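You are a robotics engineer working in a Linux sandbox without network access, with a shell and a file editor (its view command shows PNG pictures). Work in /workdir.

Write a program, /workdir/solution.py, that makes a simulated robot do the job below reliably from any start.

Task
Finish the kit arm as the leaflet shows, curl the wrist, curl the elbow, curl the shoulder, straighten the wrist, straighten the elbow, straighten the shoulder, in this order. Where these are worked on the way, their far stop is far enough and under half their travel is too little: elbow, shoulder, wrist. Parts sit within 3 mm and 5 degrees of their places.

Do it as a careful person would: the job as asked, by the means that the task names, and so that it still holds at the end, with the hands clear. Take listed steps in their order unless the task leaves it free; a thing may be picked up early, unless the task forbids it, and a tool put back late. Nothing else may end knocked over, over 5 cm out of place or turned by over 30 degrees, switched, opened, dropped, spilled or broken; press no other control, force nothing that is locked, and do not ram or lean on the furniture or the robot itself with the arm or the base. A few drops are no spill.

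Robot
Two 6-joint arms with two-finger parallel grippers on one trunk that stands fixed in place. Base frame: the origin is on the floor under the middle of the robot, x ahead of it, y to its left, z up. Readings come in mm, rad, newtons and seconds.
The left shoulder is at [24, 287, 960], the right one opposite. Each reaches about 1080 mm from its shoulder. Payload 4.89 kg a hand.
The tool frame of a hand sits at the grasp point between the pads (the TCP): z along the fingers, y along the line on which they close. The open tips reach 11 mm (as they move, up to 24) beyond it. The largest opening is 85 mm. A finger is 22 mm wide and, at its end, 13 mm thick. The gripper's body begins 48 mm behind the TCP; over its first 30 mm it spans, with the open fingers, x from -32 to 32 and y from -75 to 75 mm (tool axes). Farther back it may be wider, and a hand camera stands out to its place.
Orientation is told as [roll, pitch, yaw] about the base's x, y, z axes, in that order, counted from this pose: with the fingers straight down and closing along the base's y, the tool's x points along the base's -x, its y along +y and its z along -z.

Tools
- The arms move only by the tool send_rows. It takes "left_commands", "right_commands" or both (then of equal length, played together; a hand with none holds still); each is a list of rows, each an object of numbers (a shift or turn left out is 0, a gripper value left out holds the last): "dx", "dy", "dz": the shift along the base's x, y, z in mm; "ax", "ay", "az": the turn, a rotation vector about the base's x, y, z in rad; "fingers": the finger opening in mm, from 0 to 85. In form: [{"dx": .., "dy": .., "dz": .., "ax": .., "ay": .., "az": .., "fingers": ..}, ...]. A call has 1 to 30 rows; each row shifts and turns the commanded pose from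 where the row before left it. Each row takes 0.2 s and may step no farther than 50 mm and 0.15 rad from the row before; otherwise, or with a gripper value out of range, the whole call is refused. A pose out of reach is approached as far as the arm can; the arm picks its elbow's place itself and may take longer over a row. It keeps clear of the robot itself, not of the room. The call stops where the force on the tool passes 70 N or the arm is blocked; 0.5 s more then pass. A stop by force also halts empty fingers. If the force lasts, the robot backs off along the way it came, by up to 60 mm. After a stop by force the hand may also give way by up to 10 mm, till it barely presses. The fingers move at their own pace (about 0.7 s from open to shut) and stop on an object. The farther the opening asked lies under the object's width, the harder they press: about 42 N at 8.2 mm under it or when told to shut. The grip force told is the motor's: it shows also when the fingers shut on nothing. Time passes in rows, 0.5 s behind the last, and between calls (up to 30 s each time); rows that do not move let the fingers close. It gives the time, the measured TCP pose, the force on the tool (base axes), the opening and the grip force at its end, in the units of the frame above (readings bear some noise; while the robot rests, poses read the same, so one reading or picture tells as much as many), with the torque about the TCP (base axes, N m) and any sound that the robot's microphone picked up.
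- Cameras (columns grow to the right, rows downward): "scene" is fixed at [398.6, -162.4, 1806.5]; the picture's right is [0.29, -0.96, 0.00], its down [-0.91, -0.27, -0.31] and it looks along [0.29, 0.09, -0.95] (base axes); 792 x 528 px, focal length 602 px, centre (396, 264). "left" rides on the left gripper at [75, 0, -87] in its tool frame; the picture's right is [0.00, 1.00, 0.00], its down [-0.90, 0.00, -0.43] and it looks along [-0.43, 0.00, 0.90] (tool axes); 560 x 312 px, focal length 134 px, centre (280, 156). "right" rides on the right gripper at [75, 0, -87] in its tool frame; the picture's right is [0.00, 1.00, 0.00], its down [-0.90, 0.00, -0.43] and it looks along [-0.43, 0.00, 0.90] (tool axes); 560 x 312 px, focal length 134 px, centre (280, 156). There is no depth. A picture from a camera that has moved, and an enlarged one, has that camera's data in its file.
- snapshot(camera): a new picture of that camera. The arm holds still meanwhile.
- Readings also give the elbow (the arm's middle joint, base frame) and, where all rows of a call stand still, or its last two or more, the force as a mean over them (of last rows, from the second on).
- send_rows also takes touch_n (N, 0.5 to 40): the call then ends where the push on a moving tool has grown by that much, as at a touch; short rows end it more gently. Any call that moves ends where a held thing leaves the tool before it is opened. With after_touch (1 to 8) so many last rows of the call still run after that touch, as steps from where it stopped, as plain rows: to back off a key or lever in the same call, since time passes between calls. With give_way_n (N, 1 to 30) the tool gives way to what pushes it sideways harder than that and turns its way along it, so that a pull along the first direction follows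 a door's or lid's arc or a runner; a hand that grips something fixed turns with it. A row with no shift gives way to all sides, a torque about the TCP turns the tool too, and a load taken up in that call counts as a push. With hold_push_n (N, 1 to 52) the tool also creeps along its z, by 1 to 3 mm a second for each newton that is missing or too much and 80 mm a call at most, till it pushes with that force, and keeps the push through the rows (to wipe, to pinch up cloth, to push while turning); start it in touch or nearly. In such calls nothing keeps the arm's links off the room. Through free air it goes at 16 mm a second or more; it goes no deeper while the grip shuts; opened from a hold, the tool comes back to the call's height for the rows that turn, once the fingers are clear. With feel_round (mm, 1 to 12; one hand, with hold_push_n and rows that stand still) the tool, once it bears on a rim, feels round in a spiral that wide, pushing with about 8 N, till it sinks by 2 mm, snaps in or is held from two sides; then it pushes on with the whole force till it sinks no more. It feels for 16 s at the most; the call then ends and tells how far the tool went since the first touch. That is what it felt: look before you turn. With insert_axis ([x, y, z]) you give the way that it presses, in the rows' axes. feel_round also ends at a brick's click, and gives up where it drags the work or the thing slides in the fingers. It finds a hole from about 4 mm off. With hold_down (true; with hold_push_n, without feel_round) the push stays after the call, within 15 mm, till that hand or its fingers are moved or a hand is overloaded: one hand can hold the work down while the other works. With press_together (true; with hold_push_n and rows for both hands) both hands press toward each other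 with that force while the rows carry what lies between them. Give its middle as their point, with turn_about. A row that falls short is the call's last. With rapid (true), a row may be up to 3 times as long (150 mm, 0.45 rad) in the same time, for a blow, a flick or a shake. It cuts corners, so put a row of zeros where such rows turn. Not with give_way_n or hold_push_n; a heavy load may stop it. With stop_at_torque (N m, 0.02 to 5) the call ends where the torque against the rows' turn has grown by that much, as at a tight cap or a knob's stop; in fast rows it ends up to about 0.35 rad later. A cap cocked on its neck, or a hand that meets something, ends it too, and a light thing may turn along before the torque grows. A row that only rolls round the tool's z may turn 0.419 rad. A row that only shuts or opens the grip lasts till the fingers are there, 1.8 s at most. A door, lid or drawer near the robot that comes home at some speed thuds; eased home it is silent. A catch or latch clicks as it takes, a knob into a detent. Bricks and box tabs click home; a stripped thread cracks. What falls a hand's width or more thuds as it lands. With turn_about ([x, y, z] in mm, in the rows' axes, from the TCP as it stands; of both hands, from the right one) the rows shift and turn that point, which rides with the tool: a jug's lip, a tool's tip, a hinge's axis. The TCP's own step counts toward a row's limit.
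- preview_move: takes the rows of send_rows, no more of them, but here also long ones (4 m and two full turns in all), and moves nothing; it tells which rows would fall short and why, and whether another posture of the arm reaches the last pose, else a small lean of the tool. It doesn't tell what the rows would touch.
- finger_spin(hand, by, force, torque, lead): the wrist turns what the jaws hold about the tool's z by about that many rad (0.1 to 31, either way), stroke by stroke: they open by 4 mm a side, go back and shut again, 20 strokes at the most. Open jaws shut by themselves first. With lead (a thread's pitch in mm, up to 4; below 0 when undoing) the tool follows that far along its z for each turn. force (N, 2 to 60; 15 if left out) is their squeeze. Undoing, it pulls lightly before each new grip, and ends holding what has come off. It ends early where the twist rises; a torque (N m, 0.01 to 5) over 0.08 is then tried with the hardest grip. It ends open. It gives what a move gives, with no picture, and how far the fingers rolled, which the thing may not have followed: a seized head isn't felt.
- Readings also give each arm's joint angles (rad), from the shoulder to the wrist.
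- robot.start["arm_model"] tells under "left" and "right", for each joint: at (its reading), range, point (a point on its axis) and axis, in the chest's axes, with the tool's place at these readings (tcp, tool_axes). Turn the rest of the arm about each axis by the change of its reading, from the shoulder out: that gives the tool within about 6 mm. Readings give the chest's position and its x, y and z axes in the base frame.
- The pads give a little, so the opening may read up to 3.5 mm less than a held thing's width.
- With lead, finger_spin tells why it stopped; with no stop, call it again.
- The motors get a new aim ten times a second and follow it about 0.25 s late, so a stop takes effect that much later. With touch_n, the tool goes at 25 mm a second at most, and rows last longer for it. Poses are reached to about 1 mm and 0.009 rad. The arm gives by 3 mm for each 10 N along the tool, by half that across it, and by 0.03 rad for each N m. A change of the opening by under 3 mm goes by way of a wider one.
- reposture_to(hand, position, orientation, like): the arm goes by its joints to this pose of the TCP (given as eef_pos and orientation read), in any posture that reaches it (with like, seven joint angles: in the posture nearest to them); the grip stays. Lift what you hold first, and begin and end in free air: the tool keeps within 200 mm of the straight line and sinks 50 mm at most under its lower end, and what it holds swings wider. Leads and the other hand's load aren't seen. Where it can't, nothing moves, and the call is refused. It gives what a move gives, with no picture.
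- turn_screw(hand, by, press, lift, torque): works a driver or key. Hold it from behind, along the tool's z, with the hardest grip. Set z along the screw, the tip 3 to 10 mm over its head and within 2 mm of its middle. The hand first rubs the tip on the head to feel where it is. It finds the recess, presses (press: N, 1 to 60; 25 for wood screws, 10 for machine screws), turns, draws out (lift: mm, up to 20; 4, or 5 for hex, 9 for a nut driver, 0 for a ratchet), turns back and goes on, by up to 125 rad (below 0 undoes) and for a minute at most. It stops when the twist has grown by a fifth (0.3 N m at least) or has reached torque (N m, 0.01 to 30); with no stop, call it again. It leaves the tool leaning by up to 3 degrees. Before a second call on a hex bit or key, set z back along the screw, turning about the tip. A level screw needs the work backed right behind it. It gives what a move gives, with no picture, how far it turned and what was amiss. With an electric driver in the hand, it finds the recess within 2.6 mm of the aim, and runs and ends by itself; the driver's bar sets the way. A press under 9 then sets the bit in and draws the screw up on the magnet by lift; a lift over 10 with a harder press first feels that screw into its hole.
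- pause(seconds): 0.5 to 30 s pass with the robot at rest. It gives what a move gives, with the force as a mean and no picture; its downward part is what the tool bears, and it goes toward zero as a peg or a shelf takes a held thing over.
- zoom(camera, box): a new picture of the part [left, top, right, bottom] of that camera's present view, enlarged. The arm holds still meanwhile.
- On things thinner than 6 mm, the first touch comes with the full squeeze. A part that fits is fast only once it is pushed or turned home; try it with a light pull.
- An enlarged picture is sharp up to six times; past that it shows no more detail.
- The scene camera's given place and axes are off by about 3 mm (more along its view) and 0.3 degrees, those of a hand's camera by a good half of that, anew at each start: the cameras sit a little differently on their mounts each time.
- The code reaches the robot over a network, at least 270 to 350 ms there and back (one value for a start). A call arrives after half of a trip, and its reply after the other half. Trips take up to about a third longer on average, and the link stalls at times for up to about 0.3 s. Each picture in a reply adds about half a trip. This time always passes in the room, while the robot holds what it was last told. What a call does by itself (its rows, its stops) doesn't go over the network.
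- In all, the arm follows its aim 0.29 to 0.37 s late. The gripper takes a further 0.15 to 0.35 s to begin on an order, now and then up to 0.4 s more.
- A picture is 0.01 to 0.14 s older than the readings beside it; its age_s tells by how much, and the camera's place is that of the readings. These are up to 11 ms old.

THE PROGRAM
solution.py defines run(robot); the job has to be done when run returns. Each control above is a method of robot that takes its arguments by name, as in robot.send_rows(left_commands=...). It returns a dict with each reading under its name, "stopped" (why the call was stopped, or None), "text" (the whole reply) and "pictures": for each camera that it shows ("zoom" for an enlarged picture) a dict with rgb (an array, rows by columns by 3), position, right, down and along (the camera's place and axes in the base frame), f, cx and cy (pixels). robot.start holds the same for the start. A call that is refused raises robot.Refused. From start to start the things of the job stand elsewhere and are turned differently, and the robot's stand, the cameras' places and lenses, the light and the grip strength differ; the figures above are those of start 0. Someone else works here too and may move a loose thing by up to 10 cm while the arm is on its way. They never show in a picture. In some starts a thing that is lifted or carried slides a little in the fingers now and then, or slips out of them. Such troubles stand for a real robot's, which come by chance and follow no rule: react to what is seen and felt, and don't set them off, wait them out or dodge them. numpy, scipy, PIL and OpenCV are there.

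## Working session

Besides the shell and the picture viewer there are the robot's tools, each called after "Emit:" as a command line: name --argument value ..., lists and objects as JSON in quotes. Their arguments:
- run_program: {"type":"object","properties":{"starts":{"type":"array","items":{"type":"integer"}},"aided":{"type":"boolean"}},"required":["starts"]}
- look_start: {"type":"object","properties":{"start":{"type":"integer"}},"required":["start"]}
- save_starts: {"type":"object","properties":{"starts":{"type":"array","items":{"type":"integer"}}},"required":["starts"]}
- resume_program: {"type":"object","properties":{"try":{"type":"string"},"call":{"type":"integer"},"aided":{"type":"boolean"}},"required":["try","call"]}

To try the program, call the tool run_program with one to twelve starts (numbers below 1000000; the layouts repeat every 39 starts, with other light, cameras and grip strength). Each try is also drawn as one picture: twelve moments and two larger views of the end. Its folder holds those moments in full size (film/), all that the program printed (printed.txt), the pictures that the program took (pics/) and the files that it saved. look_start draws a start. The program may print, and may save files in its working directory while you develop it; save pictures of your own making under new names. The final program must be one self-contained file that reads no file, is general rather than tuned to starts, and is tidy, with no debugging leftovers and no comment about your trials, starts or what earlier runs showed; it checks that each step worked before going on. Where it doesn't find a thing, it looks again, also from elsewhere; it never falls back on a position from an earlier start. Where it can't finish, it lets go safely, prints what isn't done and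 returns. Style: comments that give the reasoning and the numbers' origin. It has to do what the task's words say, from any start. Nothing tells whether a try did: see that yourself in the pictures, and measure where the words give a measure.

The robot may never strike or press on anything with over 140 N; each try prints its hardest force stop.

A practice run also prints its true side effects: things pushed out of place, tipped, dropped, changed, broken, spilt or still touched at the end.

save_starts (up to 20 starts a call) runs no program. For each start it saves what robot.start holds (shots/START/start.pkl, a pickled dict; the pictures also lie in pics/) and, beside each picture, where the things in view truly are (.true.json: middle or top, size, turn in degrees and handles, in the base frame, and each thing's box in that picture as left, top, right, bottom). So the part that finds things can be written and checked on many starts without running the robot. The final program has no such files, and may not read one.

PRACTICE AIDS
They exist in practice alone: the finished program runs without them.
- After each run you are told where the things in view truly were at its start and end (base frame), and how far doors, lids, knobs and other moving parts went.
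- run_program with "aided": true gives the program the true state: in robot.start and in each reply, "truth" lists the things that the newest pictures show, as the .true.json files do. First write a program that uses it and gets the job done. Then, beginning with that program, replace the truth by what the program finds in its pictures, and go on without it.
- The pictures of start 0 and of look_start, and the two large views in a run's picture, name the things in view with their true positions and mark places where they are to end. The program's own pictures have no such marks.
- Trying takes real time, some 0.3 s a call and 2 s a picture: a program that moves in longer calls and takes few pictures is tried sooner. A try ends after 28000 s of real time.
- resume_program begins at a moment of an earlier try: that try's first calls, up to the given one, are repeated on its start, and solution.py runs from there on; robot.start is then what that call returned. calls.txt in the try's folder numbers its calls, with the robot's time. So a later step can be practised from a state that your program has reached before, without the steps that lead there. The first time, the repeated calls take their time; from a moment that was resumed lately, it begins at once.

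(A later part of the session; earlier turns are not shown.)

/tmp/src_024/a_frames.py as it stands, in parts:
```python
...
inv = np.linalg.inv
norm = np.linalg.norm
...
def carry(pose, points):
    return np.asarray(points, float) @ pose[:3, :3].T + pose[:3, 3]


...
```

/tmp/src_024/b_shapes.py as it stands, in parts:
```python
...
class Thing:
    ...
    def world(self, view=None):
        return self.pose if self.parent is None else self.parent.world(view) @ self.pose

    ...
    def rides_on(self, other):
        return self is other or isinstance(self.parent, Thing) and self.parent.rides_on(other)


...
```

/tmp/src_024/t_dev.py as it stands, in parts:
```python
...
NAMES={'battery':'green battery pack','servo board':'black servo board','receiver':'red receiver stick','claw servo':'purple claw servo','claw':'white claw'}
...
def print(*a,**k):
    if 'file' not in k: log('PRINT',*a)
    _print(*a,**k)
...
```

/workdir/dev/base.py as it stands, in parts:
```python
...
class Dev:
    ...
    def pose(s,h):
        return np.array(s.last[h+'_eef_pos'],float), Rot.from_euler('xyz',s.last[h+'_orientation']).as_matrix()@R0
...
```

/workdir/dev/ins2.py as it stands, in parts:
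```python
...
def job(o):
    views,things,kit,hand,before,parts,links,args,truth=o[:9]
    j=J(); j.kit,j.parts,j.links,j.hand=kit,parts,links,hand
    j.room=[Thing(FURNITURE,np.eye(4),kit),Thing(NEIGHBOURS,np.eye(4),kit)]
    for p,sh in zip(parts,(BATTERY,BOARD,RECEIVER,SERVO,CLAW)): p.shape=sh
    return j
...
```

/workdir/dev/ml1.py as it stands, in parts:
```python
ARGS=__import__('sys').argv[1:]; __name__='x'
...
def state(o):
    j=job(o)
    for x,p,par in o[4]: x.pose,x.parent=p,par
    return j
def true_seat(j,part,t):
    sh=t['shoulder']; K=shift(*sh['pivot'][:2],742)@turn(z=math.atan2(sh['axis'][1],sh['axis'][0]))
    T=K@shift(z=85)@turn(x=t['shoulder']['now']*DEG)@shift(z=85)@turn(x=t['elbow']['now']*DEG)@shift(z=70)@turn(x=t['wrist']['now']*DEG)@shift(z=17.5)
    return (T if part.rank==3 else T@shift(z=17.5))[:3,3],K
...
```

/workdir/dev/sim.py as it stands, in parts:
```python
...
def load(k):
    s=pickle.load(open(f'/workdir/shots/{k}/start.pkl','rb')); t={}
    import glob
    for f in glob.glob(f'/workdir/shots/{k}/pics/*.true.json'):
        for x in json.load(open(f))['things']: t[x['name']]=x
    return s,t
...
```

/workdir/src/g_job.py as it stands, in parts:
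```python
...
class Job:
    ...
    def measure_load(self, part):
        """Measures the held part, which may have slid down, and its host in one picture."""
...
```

```bash
cd /workdir; cat >> dev/ml1.py <<'EOF'
if ARGS==['b']:
  R={}
  for f in sorted(glob.glob('/workdir/runs/0[12]*/snap_*_measure_load.pkl')):
    if int(f[14:17])<19: continue
    o=load(f); part=o[7][0]; t=o[8]
    if t['wrist']['now']>2: continue
    j=job(o); H=j.hand.pose[:3,:3]; K=true_seat(j,j.parts[3],t)[1]
    def ev():
        ep=carry(part.world(),part.shape.middle)-t[NAMES[part.name]]['centre']
        if part.rank>2: s=true_seat(j,part,t)[0]
        else: s=(K@(part.seats[0] if part.rank<2 else j.parts[1].seats[0]@part.seats[0]))[:3,3]
        es=(part.host.world()@part.seats[0])[:3,3]-s
        x=H[:,0]*[1,1,0]; x/=norm(x); M=np.array([x,np.cross([0,0,1],x),[0,0,1]])
        return np.r_[M@ep,M@es,M@(ep-es)]
    a=ev(); j=state(o); b=ev()
    wide=abs((inv(part.world())@j.hand.pose)[0,1])>.7
    R.setdefault((part.name,bool(wide)),[]).append(np.r_[b,a])
  for k,v in sorted(R.items()):
    v=np.array(v); print(k,len(v))
    for n,w in (('before',v[:,:9]),('after ',v[:,9:])): print('   ',n,' | '.join(nm+' '+' '.join(f'{m:5.2f}±{s:.2f}' for m,s in zip(w[:,c:c+3].mean(0),w[:,c:c+3].std(0))) for nm,c in (('part',0),('seat',3),('rel',6))))
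EOF
python dev/ml1.py b
```

```text
('battery', False) 42
    before part -0.38±0.39  0.01±0.34  0.32±1.87 | seat  0.02±0.28  0.02±0.30 -0.48±0.26 | rel -0.40±0.42 -0.01±0.49  0.80±1.90
    after  part -0.64±0.51  0.04±0.36 -0.42±0.55 | seat -0.08±0.27 -0.19±0.30 -0.48±0.26 | rel -0.56±0.51  0.23±0.44  0.07±0.58
('battery', True) 17
    before part -0.47±0.47 -0.09±0.32 -0.05±0.29 | seat  0.05±0.17  0.12±0.17 -0.55±0.28 | rel -0.52±0.50 -0.22±0.39  0.50±0.41
    after  part -0.17±0.42 -0.10±0.31 -0.08±0.30 | seat -0.22±0.30  0.06±0.23 -0.55±0.28 | rel  0.05±0.49 -0.15±0.40  0.48±0.45
('claw', False) 48
    before part -0.98±0.58  0.00±0.30 -0.73±1.06 | seat -0.07±0.74 -0.09±0.31 -0.47±0.27 | rel -0.91±0.88  0.09±0.42 -0.26±1.01
    after  part -1.10±0.46  0.00±0.32 -0.80±0.43 | seat -0.10±0.76 -0.10±0.39 -0.48±0.27 | rel -1.00±0.79  0.10±0.40 -0.32±0.48
('claw', True) 1
    before part -2.27±0.00  0.64±0.00 -1.21±0.00 | seat -0.15±0.00  0.13±0.00 -0.97±0.00 | rel -2.12±0.00  0.51±0.00 -0.24±0.00
    after  part -1.67±0.00  0.72±0.00 -0.55±0.00 | seat -0.78±0.00  0.35±0.00 -0.97±0.00 | rel -0.90±0.00  0.37±0.00  0.43±0.00
('claw servo', False) 48
    before part -0.54±0.53 -0.05±0.32 -0.35±0.80 | seat  0.03±0.29 -0.04±0.31 -0.48±0.27 | rel -0.57±0.62 -0.01±0.45  0.13±0.77
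    after  part -0.72±0.51 -0.05±0.34 -0.60±0.49 | seat -0.26±0.36 -0.16±0.28 -0.48±0.27 | rel -0.46±0.52  0.12±0.43 -0.12±0.47
('claw servo', True) 2
    before part -1.41±0.25  0.18±0.29 -1.23±0.07 | seat -0.00±0.15  0.21±0.02 -0.84±0.13 | rel -1.40±0.10 -0.03±0.31 -0.38±0.05
    after  part -1.48±0.11  0.14±0.30 -1.05±0.03 | seat -0.64±0.11  0.15±0.09 -0.84±0.13 | rel -0.84±0.00 -0.01±0.40 -0.21±0.10
('receiver', False) 46
    before part -0.61±0.53  0.07±0.31 -0.88±0.71 | seat -0.15±0.24  0.01±0.28 -0.51±0.27 | rel -0.45±0.53  0.06±0.42 -0.36±0.61
    after  part -0.36±0.41  0.08±0.35 -0.47±0.56 | seat -0.32±0.37 -0.10±0.25 -0.51±0.27 | rel -0.04±0.47  0.18±0.36  0.04±0.58
('receiver', True) 9
    before part -0.65±0.50  0.01±0.32 -0.33±0.91 | seat  0.04±0.21  0.06±0.16 -0.39±0.29 | rel -0.69±0.48 -0.04±0.41  0.06±1.04
    after  part -0.44±0.50  0.00±0.33 -0.23±0.42 | seat -0.25±0.43 -0.18±0.35 -0.39±0.29 | rel -0.19±0.63  0.18±0.31  0.16±0.61
('servo board', False) 47
    before part -0.42±0.49 -0.08±0.34  0.00±1.13 | seat -0.13±0.26 -0.01±0.28 -0.51±0.25 | rel -0.29±0.50 -0.07±0.44  0.52±1.14
    after  part -0.31±0.41 -0.12±0.37 -0.10±0.46 | seat -0.26±0.33 -0.13±0.33 -0.51±0.25 | rel -0.05±0.37  0.00±0.39  0.41±0.50
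('servo board', True) 13
    before part -0.37±0.63 -0.17±0.80  0.17±1.57 | seat  0.00±0.25 -0.08±0.24 -0.33±0.30 | rel -0.37±0.64 -0.09±0.85  0.49±1.55
    after  part -0.34±0.60 -0.19±0.82 -0.04±0.51 | seat -0.14±0.36 -0.10±0.38 -0.33±0.30 | rel -0.20±0.67 -0.10±1.03  0.29±0.57
```

```bash
cd /workdir; cat >> dev/ml1.py <<'EOF'
def trial(variants,want):
  R={}
  for f in sorted(glob.glob('/workdir/runs/0[12]*/snap_*_measure_load.pkl')):
    if int(f[14:17])<19: continue
    o=load(f); part=o[7][0]; t=o[8]
    if t['wrist']['now']>2 or part.rank not in want: continue
    j=job(o); H=j.hand.pose[:3,:3]; j.hand.load=part
    for name,prep in variants.items():
        j=state(o); j.hand.camera.look=lambda *a:o[0][-1]
        if getattr(j.hand,'kit_pose',None) is not None: j.kit.pose=j.hand.kit_pose
        for l in j.links: l.angle=0.
        prep(j,part)
        try: j.measure_load(part)
        except Trouble: print('trouble',f,name); continue
        ep=carry(part.world(),part.shape.middle)-t[NAMES[part.name]]['centre']; es=(part.host.world()@part.seats[0])[:3,3]-true_seat(j,part,t)[0]
        x=H[:,0]*[1,1,0]; x/=norm(x); M=np.array([x,np.cross([0,0,1],x),[0,0,1]])
        R.setdefault((part.name,name),[]).append(np.r_[M@ep,M@es,M@(ep-es)])
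  for k,w in R.items():
    w=np.array(w); print(k,len(w),' | '.join(nm+' '+' '.join(f'{m:5.2f}±{s:.2f}' for m,s in zip(w[:,c:c+3].mean(0),w[:,c:c+3].std(0))) for nm,c in (('part',0),('seat',3),('rel',6))),'x range',w[:,6].min().round(1),w[:,6].max().round(1))
def spreads(a,k=.6):
    def prep(j,part): j.freedom=lambda host:{j.kit:(k,k,0,0,0,.15),**{l:(0,0,0,a,0,0) for l in j.links if host.rides_on(l)}}
    return prep
if ARGS[0]=='c': trial({f'{a}/{k}':spreads(a,k) for a,k in ((1.5,.6),(.3,.6),(.1,.6),(0,.6),(.1,.2))},[int(ARGS[1])])
EOF
export OMP_NUM_THREADS=1 OPENBLAS_NUM_THREADS=1; python dev/ml1.py c 3 & python dev/ml1.py c 4; wait
```

```text
('claw servo', '1.5/0.6') 50 part -0.75±0.52 -0.04±0.34 -0.62±0.49 | seat -0.27±0.36 -0.15±0.29 -0.49±0.28 | rel -0.47±0.51  0.11±0.43 -0.13±0.46 x range -1.6 0.7
('claw servo', '0.3/0.6') 50 part -0.75±0.52 -0.04±0.34 -0.62±0.49 | seat -0.28±0.37 -0.15±0.29 -0.49±0.28 | rel -0.47±0.52  0.11±0.43 -0.13±0.46 x range -1.6 0.7
('claw servo', '0.1/0.6') 50 part -0.75±0.52 -0.04±0.34 -0.62±0.49 | seat -0.29±0.38 -0.15±0.29 -0.49±0.28 | rel -0.45±0.50  0.11±0.43 -0.13±0.46 x range -1.6 0.7
('claw servo', '0/0.6') 50 part -0.75±0.52 -0.04±0.34 -0.62±0.49 | seat -0.31±0.51 -0.15±0.28 -0.49±0.28 | rel -0.44±0.61  0.11±0.42 -0.13±0.46 x range -2.0 1.5
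('claw servo', '0.1/0.2') 50 part -0.75±0.52 -0.04±0.34 -0.62±0.49 | seat -0.24±0.36 -0.11±0.23 -0.49±0.28 | rel -0.50±0.52  0.07±0.39 -0.13±0.46 x range -1.6 0.7
('claw', '1.5/0.6') 49 part -1.11±0.46  0.02±0.33 -0.79±0.43 | seat  0.10±0.79 -0.10±0.41 -0.48±0.27 | rel -1.22±0.82  0.12±0.40 -0.31±0.48 x range -3.6 0.5
('claw', '0.3/0.6') 49 part -1.11±0.46  0.02±0.33 -0.79±0.43 | seat  0.05±0.72 -0.10±0.41 -0.48±0.28 | rel -1.16±0.77  0.12±0.40 -0.31±0.48 x range -3.2 0.5
('claw', '0.1/0.6') 49 part -1.11±0.46  0.02±0.33 -0.79±0.43 | seat -0.14±0.58 -0.11±0.39 -0.48±0.28 | rel -0.97±0.66  0.12±0.39 -0.31±0.49 x range -3.1 0.5
('claw', '0/0.6') 49 part -1.11±0.46  0.02±0.33 -0.79±0.43 | seat -0.21±0.67 -0.10±0.39 -0.48±0.28 | rel -0.90±0.71  0.12±0.39 -0.31±0.49 x range -3.1 0.7
('claw', '0.1/0.2') 49 part -1.11±0.46  0.02±0.33 -0.79±0.43 | seat -0.03±0.65 -0.08±0.31 -0.48±0.28 | rel -1.09±0.71  0.10±0.37 -0.31±0.49 x range -3.1 0.4
```

```bash
cd /workdir; wc -l src/*.py; sed -n 1,400p src/g_job.py
```

```text
    78 src/a_frames.py
   185 src/b_shapes.py
   135 src/c2_scan.py
   181 src/c_vision.py
   101 src/d_arm.py
    89 src/e_hand.py
   257 src/f_plan.py
   764 src/g_job.py
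    48 src/t1.py
    11 src/t2.py
    68 src/t3.py
    85 src/t4.py
    27 src/t5.py
    14 src/t6.py
    50 src/t_base.py
   141 src/t_dev.py
     1 src/t_drop.py
  2235 total


# ---------------------------------------------------------------- the job

REACHABLE = (350, 1000), (-400, 400)        # where the kit is looked for, in the base frame
MAT = (-205, 100), (-275, 250)              # where its parts are laid out, in the kit frame
TABLE = (-215, 140), (-290, 400)            # and where one may roll
LEVEL = 3, 3, .3, 0, 0, 6                   # spreads for fitting a part that lies flat
ASKEW = 3, 3, 3, 8, 8, 6                    # and for one that may lean on something


class Link(Thing):
    """A link of the kit arm. widths: front to back and side to side, where it is gripped."""

    def __init__(self, name, shape, parent, height, travel, grip_height, widths):
        super().__init__(shape, shift(z=height), parent)
        self.name, self.travel, self.grip_height, self.widths = name, travel * DEG, grip_height, widths
        self.tolerance = min(self.travel / 20, 2 * DEG)      # angles are measured to about 0.5 degrees

    @property
    def angle(self):
        return math.atan2(self.pose[2, 1], self.pose[1, 1])

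    @angle.setter
    def angle(self, angle):
        self.pose = shift(*self.pose[:3, 3]) @ turn(x=angle)


class Part(Thing):
    """A loose part and its seat on a host.

    rank: how many catches hold once it and the parts before it are home; 0 if it just lies in its seat.
    entry: mm above the seat at which it is clear of the host. push: the most it is pressed with (N).
    spare: how far (mm) the fingers have to be free to go on past the seat. Below 0 they may stop short,
    for the sake of a deeper grip; the part then sinks the rest and is pressed home from above.
    top: the height at which the finger tips then bear on it, and their gap.
    """

    def __init__(self, name, shape, colour, host, seat, rank, grip_height, entry, push, spare, top, two_way=True):
        super().__init__(shape, np.eye(4))
        self.name, self.colour, self.host, self.rank, self.grip_height = name, colour, host, rank, grip_height
        self.entry, self.push, self.spare, self.top = entry, push, spare, top
        self.alike = [np.eye(4), turn(z=math.pi)] if two_way else [np.eye(4)]     # turns that change nothing
        self.seats = [seat @ same for same in self.alike]
        self.known = self.missed = False
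        self.barred = []                            # poses of the tool at which it could not be gripped

    def rests(self, step):
        """Ways it may lie, step degrees apart: from upright over its side or its end to upside down."""
        angles = np.arange(step, 180, step) * DEG
        turns = [np.eye(4), turn(x=math.pi)] + [turn(x=angle) for angle in angles] + [turn(y=angle) for angle in angles]
        return [lying(self.shape, pose) for pose in turns]

    def over(self, place):
        """The pose straight above that place from which, or to which, it travels."""
        height = carry(inv(self.host.root().pose) @ place, self.shape.box)[:, 2].min()
        return moved(place, [0, 0, max(CRUISE - height, self.entry + TRAVEL_ROOM)])

    def in_seat(self, distance=2.4, angle=4):
        """The task allows 3 mm and 5 degrees; the rest is left for the error of measuring."""
        return self.known and any(near(self.world(), self.host.world() @ seat, distance, angle * DEG) for seat in self.seats)


def lying(shape, pose):
    """The turned shape with its middle over the origin and its lowest corner at z = 0."""
    corners = carry(pose, shape.box)
    return moved(pose, -np.r_[corners[:, :2].mean(0), corners[:, 2].min()])


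def around(points, reach):
    """The area ((x from, to), (y from, to)) that reaches so far beyond a point or points."""
    points = np.atleast_2d(points)[:, :2]
    return np.c_[points.min(0) - reach, points.max(0) + reach]


def on_table(area):
    return area.clip(*np.transpose(TABLE)[:, :, None])


class Job:
    def __init__(self, controls):
        self.robot = robot = Robot(controls)
        self.scene = Camera(robot, "scene")
        self.table = self.backdrop = None           # the table's corners, and that camera's first picture of it
        self.hands = [Hand(robot, "left"), Hand(robot, "right")]
        self.hand = self.hands[0]                   # the one at work; the other is parked
        self.kit = kit = Thing(PLATE, np.eye(4))
        # Heights of the pivots and travels from stop to stop, as measured on the kit.
        shoulder = Link("shoulder", UPPER_ARM, kit, 85, 30, 40, (26.3, 45))
        elbow = Link("elbow", FOREARM, shoulder, 85, 80, 33, (19, 33))
        wrist = Link("wrist", CUP, elbow, 70, 50, 17, (29.8, 22.3))
        self.links = [shoulder, elbow, wrist]
        across = turn(z=-90 * DEG)                  # this puts the board's yellow strip at the yellow mark
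        # The catches of the boards take 10 to 14 N, those on the arm up to 9.
        battery = Part("battery", BATTERY, (40, 150, 80), kit, shift(40, 105, 6.5) @ across, rank=0,
                       grip_height=16, entry=13, push=9, spare=-3, top=(19, 0))
        board = Part("servo board", BOARD, (40, 40, 40), kit, shift(-35, 105, 12.1) @ across, rank=1,
                     grip_height=9.3, entry=10, push=24, spare=1, top=(18.7, 0), two_way=False)
        receiver = Part("receiver", RECEIVER, (180, 50, 45), board, shift(6, 0, 12.6), rank=2,
                        grip_height=9.3, entry=10, push=24, spare=-2.5, top=(15.1, 0))
        servo = Part("claw servo", SERVO, (110, 60, 170), wrist, shift(z=17.5) @ across, rank=3,
                     grip_height=21, entry=14, push=14, spare=2, top=(26, 10))
        claw = Part("claw", CLAW, (200, 200, 200), servo, shift(z=17.5), rank=4,
                    grip_height=17, entry=18, push=14, spare=2, top=(52, 12))
        self.parts = [battery, board, receiver, servo, claw]           # in the leaflet's order
        self.room = [Thing(FURNITURE, np.eye(4), kit), Thing(NEIGHBOURS, np.eye(4), kit)]
        self.moves = ([(f"curl the {link.name}", link, link.travel) for link in (wrist, elbow, shoulder)]
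                      + [(f"straighten the {link.name}", link, 0.) for link in (wrist, elbow, shoulder)])
        self.moves_made = 0

    def is_fast(self, part):
        return 0 < part.rank <= self.robot.catches

    def is_home(self, part):
        return part.in_seat() and (self.is_fast(part) or not part.rank)

    def on_arm(self, thing):
        return thing.rides_on(self.links[0])

    def seen(self, *but):
        """The things whose places are known, without what the hand holds."""
        things = [self.kit, *self.links, *(part for part in self.parts if part.known)]
        return [thing for thing in things if thing not in but and thing is not self.hand.load]

    def obstacles(self, *but):
        for part in self.parts:
            part.doubt = 0. if part.in_seat() else 3.
        # A part that is missing may yet sit on top of the kit's arm, in the way of the hands.
        ghosts = [Thing(part.shape, part.seats[0], part.host) for part in self.parts
                  if not part.known and self.on_arm(part.host) and part.host not in but]
        return self.seen(*but) + ghosts + self.room

    def choices(self):
        """Both hands with a cost, so that they do not take turns for nothing."""
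        return [(.8 * (hand is not self.hand and self.hand.kit_pose is not None), hand) for hand in self.hands]

    # ------------------------------------------------------------ getting about

    def park_both(self):
        """The hands start high above everything, so they go straight apart."""
        for hand in self.hands:
            hand.follow(sweep(hand, hand.aim, hand.park, 45))

    def way(self, stops, gaps):
        """The poses, row by row, of a clear way through the stops; or None."""
        hand, poses = self.hand, []
        load = carry(hand.load.pose, hand.load.shape.box) if hand.load else None
        if stops[1:-1] and clearance(hand, stops[1:-1], hand.gap, self.obstacles(), load).min() < TRAVEL_ROOM:
            return None
        for start, goal in zip(stops, stops[1:]):
            corners = route(hand, start, goal, gaps, self.obstacles(), load)
            if not corners:
                return None
            for a, b in zip(corners, corners[1:]):
                if not near(a, b, .01, 1e-4):
                    poses += sweep(hand, a, b, 32 if hand.load else 42) + [b]      # a still row keeps the corner
        return poses or stops[-1:]

    def travel(self, goal, fingers=None):
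        hand = self.hand
        gaps = {hand.gap, fingers or hand.gap}
        ways = [self.way([hand.aim, goal], gaps)]
        low, high = sorted((hand.aim, goal), key=lambda pose: pose[2, 3])
        if hand.load and high[2, 3] - low[2, 3] > 100:       # a load is better turned where it can't fall far
            ways.append(self.way([hand.aim, moved(high, low[:3, 3] - high[:3, 3]), goal], gaps))
        if not any(ways):
            ways = [self.way([hand.aim, hand.park, goal], gaps)]
        if not any(ways):
            raise Trouble(f"there is no clear way for the {hand.name} hand")
        hand.follow(min(filter(None, ways), key=lambda way: sum(pose[2, 3] - DESK_HEIGHT for pose in way)), fingers=fingers)

    def use(self, hand):
        if hand is not self.hand:
            self.travel(self.hand.park, 85)
            self.hand = hand
        if hand.kit_pose is None:
            self.survey()
        self.kit.pose = hand.kit_pose                # a single picture may shift it by 3 mm along its line of sight

    def stand_before(self, point, distance, heading=0., lean=0., same_hand=False, away=0.):
        """Brings a camera to where it sees the point (kit frame), and returns that camera."""
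        heading += math.atan2(self.kit.pose[1, 0], self.kit.pose[0, 0])
        options = []
        for extra, hand in [(0, self.hand)] if same_hand else self.choices():
            if found := vantage(hand, carry(self.kit.pose, point), distance, heading, lean, self.obstacles(), away):
                options.append((found[0] + 2.5 * extra, hand, found[1]))
        if not options:
            raise Trouble("no camera can be brought there")
        _, hand, pose = min(options, key=lambda option: option[0])
        if not same_hand:
            self.use(hand)
        self.travel(pose, 85)
        return hand.camera

    # ------------------------------------------------------------ finding things

    def find_kit(self):
        """Looks for the kit with the scene camera, and failing that with those of the hands."""
        frame, kit = shift(z=DESK_HEIGHT), self.kit
        corners = [(x, y, DESK_HEIGHT) for x, y in itertools.product(*REACHABLE)]
        views = [hand.camera.look(corners) for hand in self.hands]
        self.park_both()
        for view in [self.scene.look(corners, 60)] + views:
            results = [(0, kit.pose)]
            for _, kit.pose in scan([view], frame, REACHABLE, PLATE, [np.eye(4)], (200, 160, 100), cell=3.)[:4]:
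                results.append((fit(self.seen(), [view], {kit: (10, 10, 10, 0, 0, 4)}, reach=9), kit.pose))
            share, kit.pose = max(results, key=lambda result: result[0])
            if share > .5:
                return
        raise Trouble("the kit is not to be seen")

    def survey(self):
        """Measures the kit and the mount of the working hand's camera together, from three sides.

        The fingers are in the pictures too, and have the last word on where the camera sits.
        """
        hand, kit, views = self.hand, self.kit, []
        fingers = Thing(finger_ends(85), np.eye(4), hand, screened=False)
        for distance, heading in (300, 0), (190, 70 * DEG), (190, -70 * DEG):
            camera = self.stand_before([-10, 85, 10], distance, heading, same_hand=True)
            views.append(camera.look(carry(kit.pose, block(0, 75, 160, 170, 6, 18))))
            if len(views) == 1:                      # the scene camera leaves the kit up to 10 mm off
                offsets = itertools.product(range(-12, 13, 3), repeat=2)
                choose(kit, [kit.pose @ shift(x, y) for x, y in offsets], views, [kit], self.seen())
            views.append(camera.look(fingers.corners(), 4))
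            free = {kit: (5, 5, 5, 0, 0, 1), camera: (2, 2, 4, .2, .2, .1), fingers: (.7, .7, .2, 0, 0, 0)}
            share = fit([kit, fingers], views, free, self.seen(), reach=3.5)
            camera.pose, fingers.pose = inv(fingers.pose) @ camera.pose, np.eye(4)
        if share < .45:
            raise Trouble("the kit does not look as it should")
        hand.kit_pose = kit.pose

    def cover(self, camera, area):
        """Enlarged pictures of the area (kit frame) and of what sticks out of it, some 200 mm square each."""
        cuts = [np.linspace(low - 35, high + 35, math.ceil((high - low + 70) / 210) + 1) for low, high in area]
        return [camera.look(carry(self.kit.pose, [(x, y, 10) for x in xs for y in ys]), 5)
                for xs in zip(cuts[0], cuts[0][1:]) for ys in zip(cuts[1], cuts[1][1:])]

    def search(self, part, views, area, rests, spreads=LEVEL, floor=0., keep=8):
        """The likely places of the part as (merit, pose in the kit frame), best first.

        The merit adds the scan's score to the fit's support: over 1 for the part, mostly under 0.85 for others.
        """
        frame, others, found = self.kit.pose @ shift(z=floor), self.seen(part), []
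        for score, pose in scan(views, frame, area, part.shape, rests, part.colour, others)[:keep]:
            view = min(views, key=lambda view: view.off_centre(carry(pose, part.shape.middle)))
            share, match = fit_loose(part.shape, pose, [view], spreads, others)
            found.append((score + share, inv(self.kit.pose) @ match.world()))
        return sorted(found, key=lambda match: -match[0])

    def take_stock(self):
        """Finds all parts, so that none is knocked over while another is fetched."""
        self.table = carry(self.kit.pose, [(x, y, 0) for x, y in itertools.product(*TABLE)])
        self.backdrop, views = self.scene.look(self.table, 40), self.cover(self.scene, MAT)
        for part in self.parts:
            merit, pose = self.search(part, views, MAT, [np.eye(4)])[0]
            if merit > 1.:
                part.pose, part.parent, part.known = pose, self.kit, True
        for part in self.parts:
            if not part.known:
                with contextlib.suppress(Trouble):   # it is looked for again when its turn comes
                    self.locate(part)

    def changed_areas(self):
        """The places on the table that the scene camera shows otherwise than at first, with pictures of them."""
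        self.travel(self.hand.park, 85)
        patches = changes(self.backdrop, self.scene.look(self.table, 40), self.kit.pose[2, 3] + 10)
        areas = [on_table(around(carry(inv(self.kit.pose), corners), 12)) for corners in patches]
        areas = [area for area in areas if np.diff(area).min() > 12]
        return [(self.cover(self.scene, area), area) for area in areas[:14]]

    def outlooks(self, part):
        """Lists of pictures and the areas that they show, from ever other sides."""
        yield self.changed_areas()
        if part.parent:
            area = on_table(around(carry(inv(self.kit.pose), part.world()[:3, 3]), 130))
            yield [(self.cover(self.stand_before([*area.mean(1), 0], 400), area), area)]
        for y, heading in (0, 0), (120, -50 * DEG), (-120, 50 * DEG):
            yield [(self.cover(self.stand_before([-50, y, 0], 480, heading), TABLE), TABLE)]

    def suspects(self, part):
        """Places (kit frame) where the part may lie: from each outlook, the three likeliest that are new."""
        places = []
        for outlook in self.outlooks(part):
            matches = [match for views, area in outlook
                       for match in self.search(part, views, area, part.rests(90), (3, 3, 5, 3, 3, 6), keep=5)]
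            most = len(places) + 3
            for merit, pose in sorted(matches, key=lambda match: -match[0]):
                place = carry(pose, part.shape.middle)
                if merit > .6 and len(places) < most and all(norm(place - other) > 20 for other in places):
                    places.append(place)
                    yield place

    def locate(self, part):
        """Finds a part that may lie anywhere and anyhow.

        In lengths of the part, its weight is mostly over 3.5. That of something else is mostly under 2.5,
        and under 1.5 where it has to show the part's colour as well.
        """
        part.known, places, size = False, zip(self.suspects(part), itertools.repeat(0.)), norm(part.shape.size)
        seat = carry(inv(self.kit.pose) @ part.host.world() @ part.seats[0], part.shape.middle)
        if part.parent and norm(carry(inv(self.kit.pose) @ part.world(), part.shape.middle) - seat) < 40:
            if self.check_seat(part, self.stand_before(seat, 230)):
                return
            places = itertools.chain([(seat, seat[2] - part.shape.middle[2])], places)
        best = 0., None
        for place, floor in places:
            best = max(best, self.inspect(part, place, floor), key=lambda result: result[0])
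            if best[0] > 3.5 * size:
                break
        if best[0] < (1.5 if np.ptp(part.colour) else 2.5) * size:
            raise Trouble(f"the {part.name} is not to be seen")
        part.pose, part.parent, part.known = best[1], self.kit, True
        if part.in_seat(7, 12):
            part.attach(part.host)

    def inspect(self, part, place, floor):
        """Looks for the part closely at that place, from two sides. Returns a weight and a pose (kit frame)."""
        def guesses(rests, spreads, most):
            found = [(*match, first, second) for first, second in (views, views[::-1]) for rest in rests
                     for match in self.search(part, [first], around(place, 30), [rest], spreads, floor, keep=2)]
            return [guess[1:] for guess in sorted(found, key=lambda guess: -guess[0])[:most]]

        views = [self.stand_before(place, 230, heading * DEG, same_hand=away > 0, away=away)
                 .look([carry(self.kit.pose, place)], 55) for heading, away in ((-35, 0), (45, 70))]
        level, askew = guesses(part.rests(90), LEVEL, 6), guesses(part.rests(30), ASKEW, 14)
        seat = inv(self.kit.pose) @ part.host.world() @ part.seats[0]
        if norm(carry(seat, part.shape.middle) - place) < 30:        # its walls hide the part's outline from the search
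            level.append((seat, *views))
            askew += [(seat @ shift(z=abs(lean) / 5) @ turn(*axis * lean * DEG), *views)      # caught on a rim
                      for axis in np.eye(2) for lean in (-18, -9, 9, 18)]
        results = [self.weigh(part, *guess, LEVEL) for guess in level] + [self.weigh(part, *guess, ASKEW) for guess in askew]
        best = max(results, key=lambda result: result[0])
        # Turned over, it has much the same outline, so the search may have mixed the two up.
        flipped = best[1] @ shift(*part.shape.middle) @ turn(x=math.pi) @ shift(*-part.shape.middle)
        return max(best, self.weigh(part, flipped, *views, ASKEW), key=lambda result: result[0])

    def weigh(self, part, guess, first, second, spreads):
        """Fits a guess from one picture to two. Returns its weight, in mm of edges beyond chance, and the pose."""
        views, others, match = [first, second.loosened()], self.seen(part), Thing(part.shape, self.kit.pose @ guess)
        # It may lie on the plate or on something else; the second picture tells how far along the first one's sight.
        sight = first.eye()[:3, 3] - carry(match.pose, part.shape.middle)
        heights = (0, 6.5) if spreads is LEVEL else range(-3, 25, 3)
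        choose(match, [moved(match.pose, up * sight / sight[2]) for up in heights], views, [match], others)
        _, match = fit_loose(part.shape, match.pose, views, spreads, others, [views[1].camera])
        share, length = self.proof(part, match, views)
        # Chance bears out some 0.4 of the edges. Most parts lie level, and what hovers over all else,
        # or sinks into it, can't be.
        gap = min(thing.shape.distance(carry(inv(thing.world()), match.corners()), np.zeros(64)).min()
                  for thing in others + self.room[:1])
        share += .08 * (spreads is LEVEL) - .04 * max(gap - 2, -gap - 4, 0)
        return length * (share - .4), inv(self.kit.pose) @ match.world()

    def proof(self, part, match, views):
        """The share of the match's edges that the pictures bear out (none in the wrong colours), and their length."""
        others = self.seen(part)
        found = find_edges([match], views, others, .4)
        length = sum(edges.lengths.sum() for edges in found) + 10
        # The neighbours have parts of the same shapes in other colours, the sheet has red arrows, and only its
        # white marks tell a part from itself turned over. Black and white depend too much on the shade.
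        body, marks = np.transpose([coloured(match, part.colour, view, others) for view in views])
        if np.ptp(part.colour) and (body.max() < .33 or marks.mean() > .35):
            return 0., length
        return borne(found, .3, faint_too=True) / length, length     # the black board hardly shows on a grey mat

    def confirm(self, part):
        """Measures the part from just above its grip, and tells whether it is still there."""
        views, before = [self.hand.camera.look(part.corners(), 14)], inv(self.kit.pose) @ part.world()
        corners = carry(before, part.shape.box)
        area, floor = around(corners.mean(0), 10), corners[:, 2].min()
        found = [pose for _, pose in self.search(part, views, area, [lying(part.shape, before)], floor=floor)[:1]]
        spreads = LEVEL if abs(before[2, :3]).max() > .999 else ASKEW
        matches = [fit_loose(part.shape, self.kit.pose @ pose, views, spreads, self.seen(part))[1]
                   for pose in (before, *found)]
        shares = [self.proof(part, match, views)[0] for match in matches]
        # If it has been missed and found again since, it is this picture that shows it badly.
        part.known = max(shares) > .5 or part.missed
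        part.missed = not part.known
        if part.known:                               # from low down, the search may turn it end for end
            pose = inv(self.kit.pose) @ matches[np.argmax([max(shares[0] + .2, .5), *shares[1:]])].world()
            part.pose, part.parent = nearest([pose @ same for same in part.alike], before), self.kit
        return part.known

    def freedom(self, host):
        """How far the kit and the joints under the host may be off when they are seen again."""
        free = {link: (0, 0, 0, 1.5, 0, 0) for link in self.links if host.rides_on(link)}
        return {self.kit: (.6, .6, 0, 0, 0, .15), **free}

    def check_seat(self, part, camera):
        """Measures the part at its seat, and tells whether it is there."""
        seat = nearest(part.seats, inv(part.host.world()) @ part.world())
        part.pose, part.parent = seat, part.host
        # A catch leaves it little play, but may take hold a mm early.
        play = (.3, .3, 1, .5, .5, .3) if self.is_fast(part) else (1, 1, 1, 2, 2, 2)
        views = [camera.look(part.corners(), 18)]
        share = fit([part, *self.seen(part)], views, {part: play, **self.freedom(part)})
        part.known = share > .4 and evidence(part, views, self.seen(part)) > .15
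        if self.is_fast(part):
            part.pose = seat
        return part.known
```

```bash
cd /workdir; sed -n 400,770p src/g_job.py
```

```text
        return part.known

    def measure_arm(self):
        """Measures the three joints from the front, where their angles show best."""
        riders = [thing for thing in self.seen() if self.on_arm(thing)]
        groups = riders[:1], riders[1:2], riders[2:]         # the wrist counts with what it carries
        frames = [np.vstack([thing.corners() for thing in things]) for things in (riders[:2], riders[1:])]
        middle = carry(inv(self.kit.pose), (np.vstack(frames).min(0) + np.vstack(frames).max(0)) / 2)
        shares = [0]
        for heading in 0, 25 * DEG, -25 * DEG:       # from aside, the arm stands before another background
            try:
                camera = self.stand_before(middle, 300, heading, 45 * DEG)
            except Trouble as trouble:
                print(trouble)
                continue
            views, below = [camera.look(points, 20) for points in frames], [self.kit]
            for link, own in zip(self.links, groups):        # from the foot up, since each carries the next
                # Past the stops too, since a joint's angle makes up for errors of those under it.
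                angles = np.arange(-4 * DEG, link.travel + 5 * DEG, 2 * DEG)
                choose(link, [shift(*link.pose[:3, 3]) @ turn(x=angle) for angle in angles], views, own, below)
                below += own
                fit(below, views, self.freedom(link))
            fit(below, views, self.freedom(self.links[-1]))
            shares = [support(find_edges(own, views, below, .4), .3) for own in groups]
            if min(shares) > .33:
                return
        if min(shares[:2]) < .33:                    # the wrist's is also low where a part has come off it
            raise Trouble("the kit's arm does not look as it should")

    # ------------------------------------------------------------ handling the parts

    def free_places(self, part, attitudes, drop=0.):
        """Goals (cost, pose) on the mat, or drop mm over it, with the part turned in one of these ways."""
        here = carry(inv(self.kit.pose), part.world()[:3, 3])
        spots = [(-135, y, drop) for y in range(-210, 181, 65)] + [(x, -180, drop) for x in (-55, 20)]
        spots = [spot for spot in spots if all(
            thing.shape.distance(carry(inv(thing.world()) @ self.kit.pose, [spot]), np.zeros(1))[0] > 48
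            for thing in self.seen(part))]
        # Near the robot both arms can come from straight above.
        spots.sort(key=lambda spot: norm(here - spot) + 2 * max(norm(carry(self.kit.pose, spot)[:2]) - 650, 0))
        # Lying as it will sit, it can be gripped as its seat asks.
        return [(k / 4 + abs(angle + 90) / 90,
                 self.kit.pose @ shift(*spot) @ turn(z=angle * DEG) @ lying(part.shape, attitude))
                for k, spot in enumerate(spots[:3]) for angle in range(-270, 90, 45) for attitude in attitudes]

    def way_stations(self, part):
        """Lists of goals on the mat from which the part is better gripped than where it lies, the best first.

        The table lets the hand swing through some 110 degrees. So a part that is upside down is only leant
        so far over that it tips upright by itself. If it is let go just over the mat, the hand gets further.
        """
        here = part.world()
        yield self.free_places(part, [np.eye(4)])
        if here[2, 2] < .9:
            yield self.free_places(part, [np.eye(4)], 5)
        for lean, drop in ((55, 5), (65, 5), (65, 18), (78, 5)) if here[2, 2] < -.4 else ():
            yield self.free_places(part, [turn(*axis * lean * DEG) for axis in np.r_[np.eye(2), -np.eye(2)]], drop)
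        yield self.free_places(part, [here], 1)

    def plan(self, part):
        """The next move for the part's sake: what is moved, the grip, the goal, and the seat if that is the goal.

        Other goals are better places on the mat. A part that has toppled is first set upright there, since
        a slanting grip on its corner bears little pressing. If it is hemmed in, what lies next to it goes there.
        """
        def gap(other):
            return other.shape.distance(carry(inv(other.world()), part.corners()), np.zeros(64)).min()

        hands = self.choices()
        seats = [(0, part.host.world() @ seat @ shift(z=-part.spare)) for seat in part.seats]
        for slack in (12, 7) if part.world()[2, 2] > .9 else ():
            if plan := plan_transfer(hands, part, firm_grips(part), seats, self.obstacles(part), slack, 62 * DEG):
                return (part, *plan, next(seat for seat, (_, goal) in zip(part.seats, seats) if goal is plan[1]))
        beside = [other for other in self.seen(part) if other in self.parts and not other.in_seat() and gap(other) < 28]
        for loose in [part, *sorted(beside, key=gap)]:
            grips, things = any_grips(loose.shape), self.obstacles(loose)
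            for goals, slack in itertools.product(self.way_stations(loose), (12, 7)):
                if plan := plan_transfer(hands, loose, grips, goals, things, slack, 76 * DEG):
                    return (loose, *plan, None)
        part.known = False                           # perhaps it was measured wrongly
        raise Trouble(f"there is no way to grip the {part.name}")

    def approach(self, wanted):
        """Brings the open hand before the grip of the next move, and returns the plan for that move."""
        for _ in range(5):
            part, grip, goal, seat = self.plan(wanted)
            planned = part.world()
            self.use(grip.hand)
            if near(planned, part.world(), 2, 4 * DEG):      # a hand's first survey may move the kit
                self.travel(planned @ grip.pose @ BACK, grip.opening)
                if not self.confirm(part):
                    raise Trouble(f"the {part.name} is no longer where it was")
                if near(planned, part.world(), 2.5, 5 * DEG):
                    return part, grip, goal, seat
        raise Trouble(f"the {wanted.name} looks different each time")

    def pick_up(self, part, grip):
        hand, tool = self.hand, part.world() @ grip.pose
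        part.known = False                           # till it is safely in the hand
        part.barred.append(tool)                     # likewise
        hand.follow(line(hand.aim, tool @ shift(z=-40), 10) + line(tool @ shift(z=-40), tool @ shift(z=-3), 5), touch_n=6)
        hand.settle(tool)
        hand.set_fingers(0)
        if abs(hand.gap - grip.width) > 3:           # the pads give a little
            hand.set_fingers(grip.opening)
            raise Trouble(f"the fingers did not close on the {part.name}")
        # The pads square and centre the part; along them it stays where the hand met it.
        part.pose, part.parent = moved(inv(grip.pose), (inv(hand.pose) @ tool)[:3, 3] * [1, 0, 1]), hand
        part.known, part.barred, hand.load, hand.opening = True, [], part, grip.opening
        seated = part.in_seat()
        stopped = hand.send(line(hand.aim, part.over(part.world()) @ inv(part.pose), 5), touch_n=8)
        held_down = bool(stopped) and seated and hand.holds()          # it withstands a light pull
        if part.rank:
            self.robot.catches = part.rank if held_down else min(self.robot.catches, part.rank - 1)
        if stopped:
            self.let_go()
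            part.attach(part.host if held_down else self.kit)
            part.known = held_down
            raise Trouble(f"the {part.name} did not come up")

    def measure_load(self, part):
        """Measures the held part, which may have slid down, and its host in one picture."""
        hand = self.hand
        if hand.gap < 4:
            raise Trouble(f"the {part.name} is no longer in the fingers")
        views = [hand.camera.look(np.vstack([part.corners(), (part.host.world() @ part.seats[0])[:3, 3]]), 20)]
        pads = Thing(None, shift(z=tip_reach(hand.gap) - 5), hand)
        part.attach(pads)
        slides = np.arange(-2, 14, 2)
        choose(pads, [moved(pads.pose, -down * hand.pose[2, :3]) for down in slides], views, [part], self.seen(),
               .005 * abs(slides))
        share = fit([part, *self.seen()], views, {pads: (.7, .3, 2, .5, .7, .5), **self.freedom(part.host)})
        part.attach(hand)
        if share < .35:
            raise Trouble(f"the {part.name} does not hang in the fingers as it should")

    def press(self, part, up, depth):
        """Lowers the hand in steps of 3 mm (6 N when it bears) till the part is fast or its force is reached."""
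        hand = self.hand
        tare, lowest = hand.force, hand.pose[:3, 3] @ up - depth
        for _ in range(16):
            hand.send(line(hand.aim, moved(hand.aim, -min(3, hand.pose[:3, 3] @ up - lowest) * up), 1.5))
            push = (hand.force - tare) @ up
            if self.is_fast(part) or push > part.push or hand.pose[:3, 3] @ up < lowest + .5:
                break
        if push > 6:
            hand.send([moved(hand.aim, (push - 3) / 2 * up)])          # the arm gives 1 mm for 2 N

    def lower_in(self, part, seat):
        """Lowers the held part into its seat, and tells whether it is so far in that it can be let go."""
        def height():
            return (inv(seat) @ part.world())[2, 3]

        hand, up, lowest = self.hand, seat[:3, 2], -8 if part.rank else -part.spare
        self.press(part, up, height() - lowest)
        if not self.is_fast(part) and height() > 4.5 and not self.on_arm(part.host):
            # It stands on a rim. The kit's joints would give way to this search; the plate does not.
            hand.send([hand.aim] * 3, hold_push_n=10, feel_round=2, insert_axis=[*map(float, -up)])
            hand.aim = hand.pose
        return self.is_fast(part) or height() < 4.5

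    def insert(self, part, seat):
        """A part that is in is never pulled back: if it jams, it takes its host along."""
        def above(height):
            return part.host.world() @ seat @ shift(z=height) @ inv(part.pose)

        hand = self.hand
        self.travel(part.over(part.host.world() @ seat @ shift(z=-part.spare)) @ inv(part.pose))
        # The arm may stray by 2 mm on the way down, so the same aim is worth a second try. What the
        # camera tells least well lies along the tool's x, so further tries go aside that way.
        for aside in 0, 0, 1.5, -1.5:
            if not near(hand.aim, above(part.entry + TRAVEL_ROOM), 3, DEG):
                hand.go(above(part.entry + TRAVEL_ROOM), stride=6)
            self.measure_load(part)
            goal = moved(above(part.entry), aside * hand.pose[:3, 0] * [1, 1, 0])
            hand.go(goal, stride=5)
            hand.settle(goal)
            if self.lower_in(part, part.host.world() @ seat):
                self.let_go()
                if not self.check_seat(part, hand.camera):
                    raise Trouble(f"the {part.name} does not sit in its place")
                return
        hand.go(above(part.entry + TRAVEL_ROOM), stride=6)
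        raise Trouble(f"the {part.name} does not go in")

    def push_home(self, part):
        """Presses on a part that sits loose in its seat. Free of the grip, it finds its own way in."""
        part = [other for other in self.parts if other.known and other.rides_on(part)][-1]      # or on what it carries
        grip = plan_push(self.choices(), part, self.obstacles(part))
        if not grip:
            return
        self.use(hand := grip.hand)
        self.travel(part.world() @ grip.pose @ BACK, grip.opening)
        before, start, up = (part.pose, part.parent, True), hand.aim, part.host.world()[:3, 2]
        if not self.check_seat(part, hand.camera):   # it lies beside its seat, and has to be picked up
            part.pose, part.parent, part.known = before
            return
        above = moved(part.world() @ grip.pose, 6 * up)
        hand.go(above, stride=7, fingers=grip.width)
        hand.settle(above)
        self.press(part, up, 14)
        hand.follow(line(hand.aim, above, 6) + line(above, start, 15))
        hand.set_fingers(grip.opening)
        if not self.check_seat(part, hand.camera):
            raise Trouble(f"the {part.name} does not sit in its place")

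    def set_down(self, part, goal):
        """The table is felt for from 16 mm up, since the part may have slid down in the fingers."""
        hand, tool = self.hand, goal @ inv(part.pose)
        self.travel(part.over(goal) @ inv(part.pose))
        hand.go(moved(tool, [0, 0, 16]), stride=10)
        hand.send(line(hand.aim, moved(tool, [0, 0, -4]), 1.5), touch_n=2.5)
        self.let_go()
        part.pose = inv(self.kit.pose) @ goal
        part.pose[2, 3] = 0
        part.known = goal[2, 2] > .99                # otherwise it may have tipped over

    def let_go(self):
        hand = self.hand
        hand.load.attach(self.kit)
        hand.load = None
        hand.set_fingers(hand.opening)
        hand.go(hand.aim @ BACK, stride=15)

    def free_hand(self):
        """After trouble: sets down what the hand still holds, and gets it clear."""
        hand, part = self.hand, self.hand.load
        if part and hand.holds():
            for _, goal in sorted(self.free_places(part, [np.eye(4)]), key=lambda place: place[0]):
                tool = goal @ inv(part.pose)
                if clearance(hand, [tool, tool @ BACK], hand.opening, self.obstacles()).min() > -1:
                    try:
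                        return self.set_down(part, goal)
                    except Trouble as trouble:
                        print(trouble)
                        break
        if hand.load:
            if hand.holds():                         # it is put on whatever lies under it
                hand.send(line(hand.aim, moved(hand.aim, [0, 0, self.kit.pose[2, 3] - hand.aim[2, 3]]), 4), touch_n=3)
                hand.set_fingers(hand.opening)
            part.attach(self.kit)
            part.known, hand.load = False, None
        if clearance(hand, hand.aim, hand.gap, self.obstacles())[0] < 2 * TRAVEL_ROOM:
            hand.send(line(hand.aim, hand.aim @ BACK, 15), touch_n=15)

    # ------------------------------------------------------------ the steps

    def advance(self, part):
        """Takes a part one step nearer to its place."""
        if not part.known:
            return self.locate(part)
        if part.in_seat(7, 12):
            self.push_home(part)
        if not self.is_home(part):
            part, grip, goal, seat = self.approach(part)
            self.pick_up(part, grip)
            self.set_down(part, goal) if seat is None else self.insert(part, seat)

    def check_parts(self):
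        """Looks at all seats once more, and tells whether all parts are home."""
        battery, board, receiver, servo, claw = self.parts
        camera = self.stand_before([0, 105, 15], 230)
        for part in battery, board, receiver:
            self.check_seat(part, camera)
        self.straighten()
        if not self.check_seat(claw, self.hand.camera):      # the claw hides most of the servo
            self.check_seat(servo, self.hand.camera)
        for part in reversed(self.parts):
            if not part.known:                       # one picture may mislead
                self.locate(part)
        return all(map(self.is_home, self.parts))

    def assemble(self):
        """Fits the parts in the leaflet's order, and goes back to any that has come loose."""
        troubles, upset = Counter(), False
        for _ in range(80):
            part = next(itertools.filterfalse(self.is_home, self.parts), None)
            try:
                if not part:
                    if self.check_parts():
                        return
                elif upset and self.on_arm(part.host):       # the kit's arm may have been pushed
                    upset = False
                    self.straighten()
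                else:
                    upset = False
                    self.advance(part)
            except Trouble as trouble:
                print(trouble)
                self.free_hand()
                upset = True
                troubles[str(trouble)] += 1
                if troubles[str(trouble)] > 4:
                    break
        raise Trouble("the kit could not be finished")

    def swing(self, link, goal):
        """Grips the link and leads it round its pivot, as far toward the goal as one grip allows."""
        plan = plan_bend(self.choices(), link, goal, self.obstacles())
        if not plan:
            raise Trouble(f"there is no way to grip the {link.name}")
        (hand, grip, width, opening), angle = plan
        self.use(hand)
        pivot = link.world()
        self.travel(pivot @ grip @ BACK, opening)
        hand.go(pivot @ grip, stride=6, touch_n=5)
        hand.settle(pivot @ grip)
        hand.set_fingers(width - 5)                  # about 25 N
        try:
            if abs(hand.gap - width) > 4:
                raise Trouble(f"the fingers did not close on the {link.name}")
            held, by = inv(pivot) @ hand.aim, angle - link.angle
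            by += math.copysign(OVERSHOOT, by) * (angle == goal)
            steps = np.linspace(0, by, math.ceil(abs(by) / (3.5 * DEG)) + 1)[1:]
            hand.send([pivot @ turn(x=step) @ held for step in steps], touch_n=18)
            link.angle = angle
        finally:
            hand.set_fingers(opening)
        hand.go(link.world() @ grip @ BACK, stride=12)

    def bend(self, link, goal):
        for _ in range(6):
            try:
                self.swing(link, goal)
            except Trouble as trouble:
                print(trouble)
                self.free_hand()
            self.measure_arm()
            if abs(link.angle - goal) < link.tolerance:
                return
        if abs(link.angle - goal) > .15 * link.travel:
            raise Trouble(f"the {link.name} stands at {link.angle / DEG:.0f} degrees")

    def straighten(self):
        """Measures the kit's arm, and puts back any joint that has been pushed out of line."""
        self.measure_arm()
        for link in reversed(self.links):
            if link.angle > link.tolerance + .5 * DEG:
                self.bend(link, 0.)

    def work(self):
        self.find_kit()
        self.take_stock()
        for _ in range(2):                           # once more if a part has come off on the way
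            self.moves_made = 0
            self.assemble()
            for _, link, goal in self.moves:
                self.bend(link, goal)
                self.moves_made += 1
            if self.check_parts():
                return

    def left_to_do(self):
        return ([f"fit the {part.name}" for part in self.parts if not self.is_home(part)]
                + [name for name, _, _ in self.moves[self.moves_made:]])


def run(robot):
    job = Job(robot)
    for step in job.work, job.free_hand, lambda: job.travel(job.hand.park, 85):
        try:
            step()
        except Exception as trouble:                 # whatever it was, the hand still has to let go and draw back
            print(f"stopped: {trouble}")
    print("not done: " + ", ".join(job.left_to_do()) if job.left_to_do() else "done")
```

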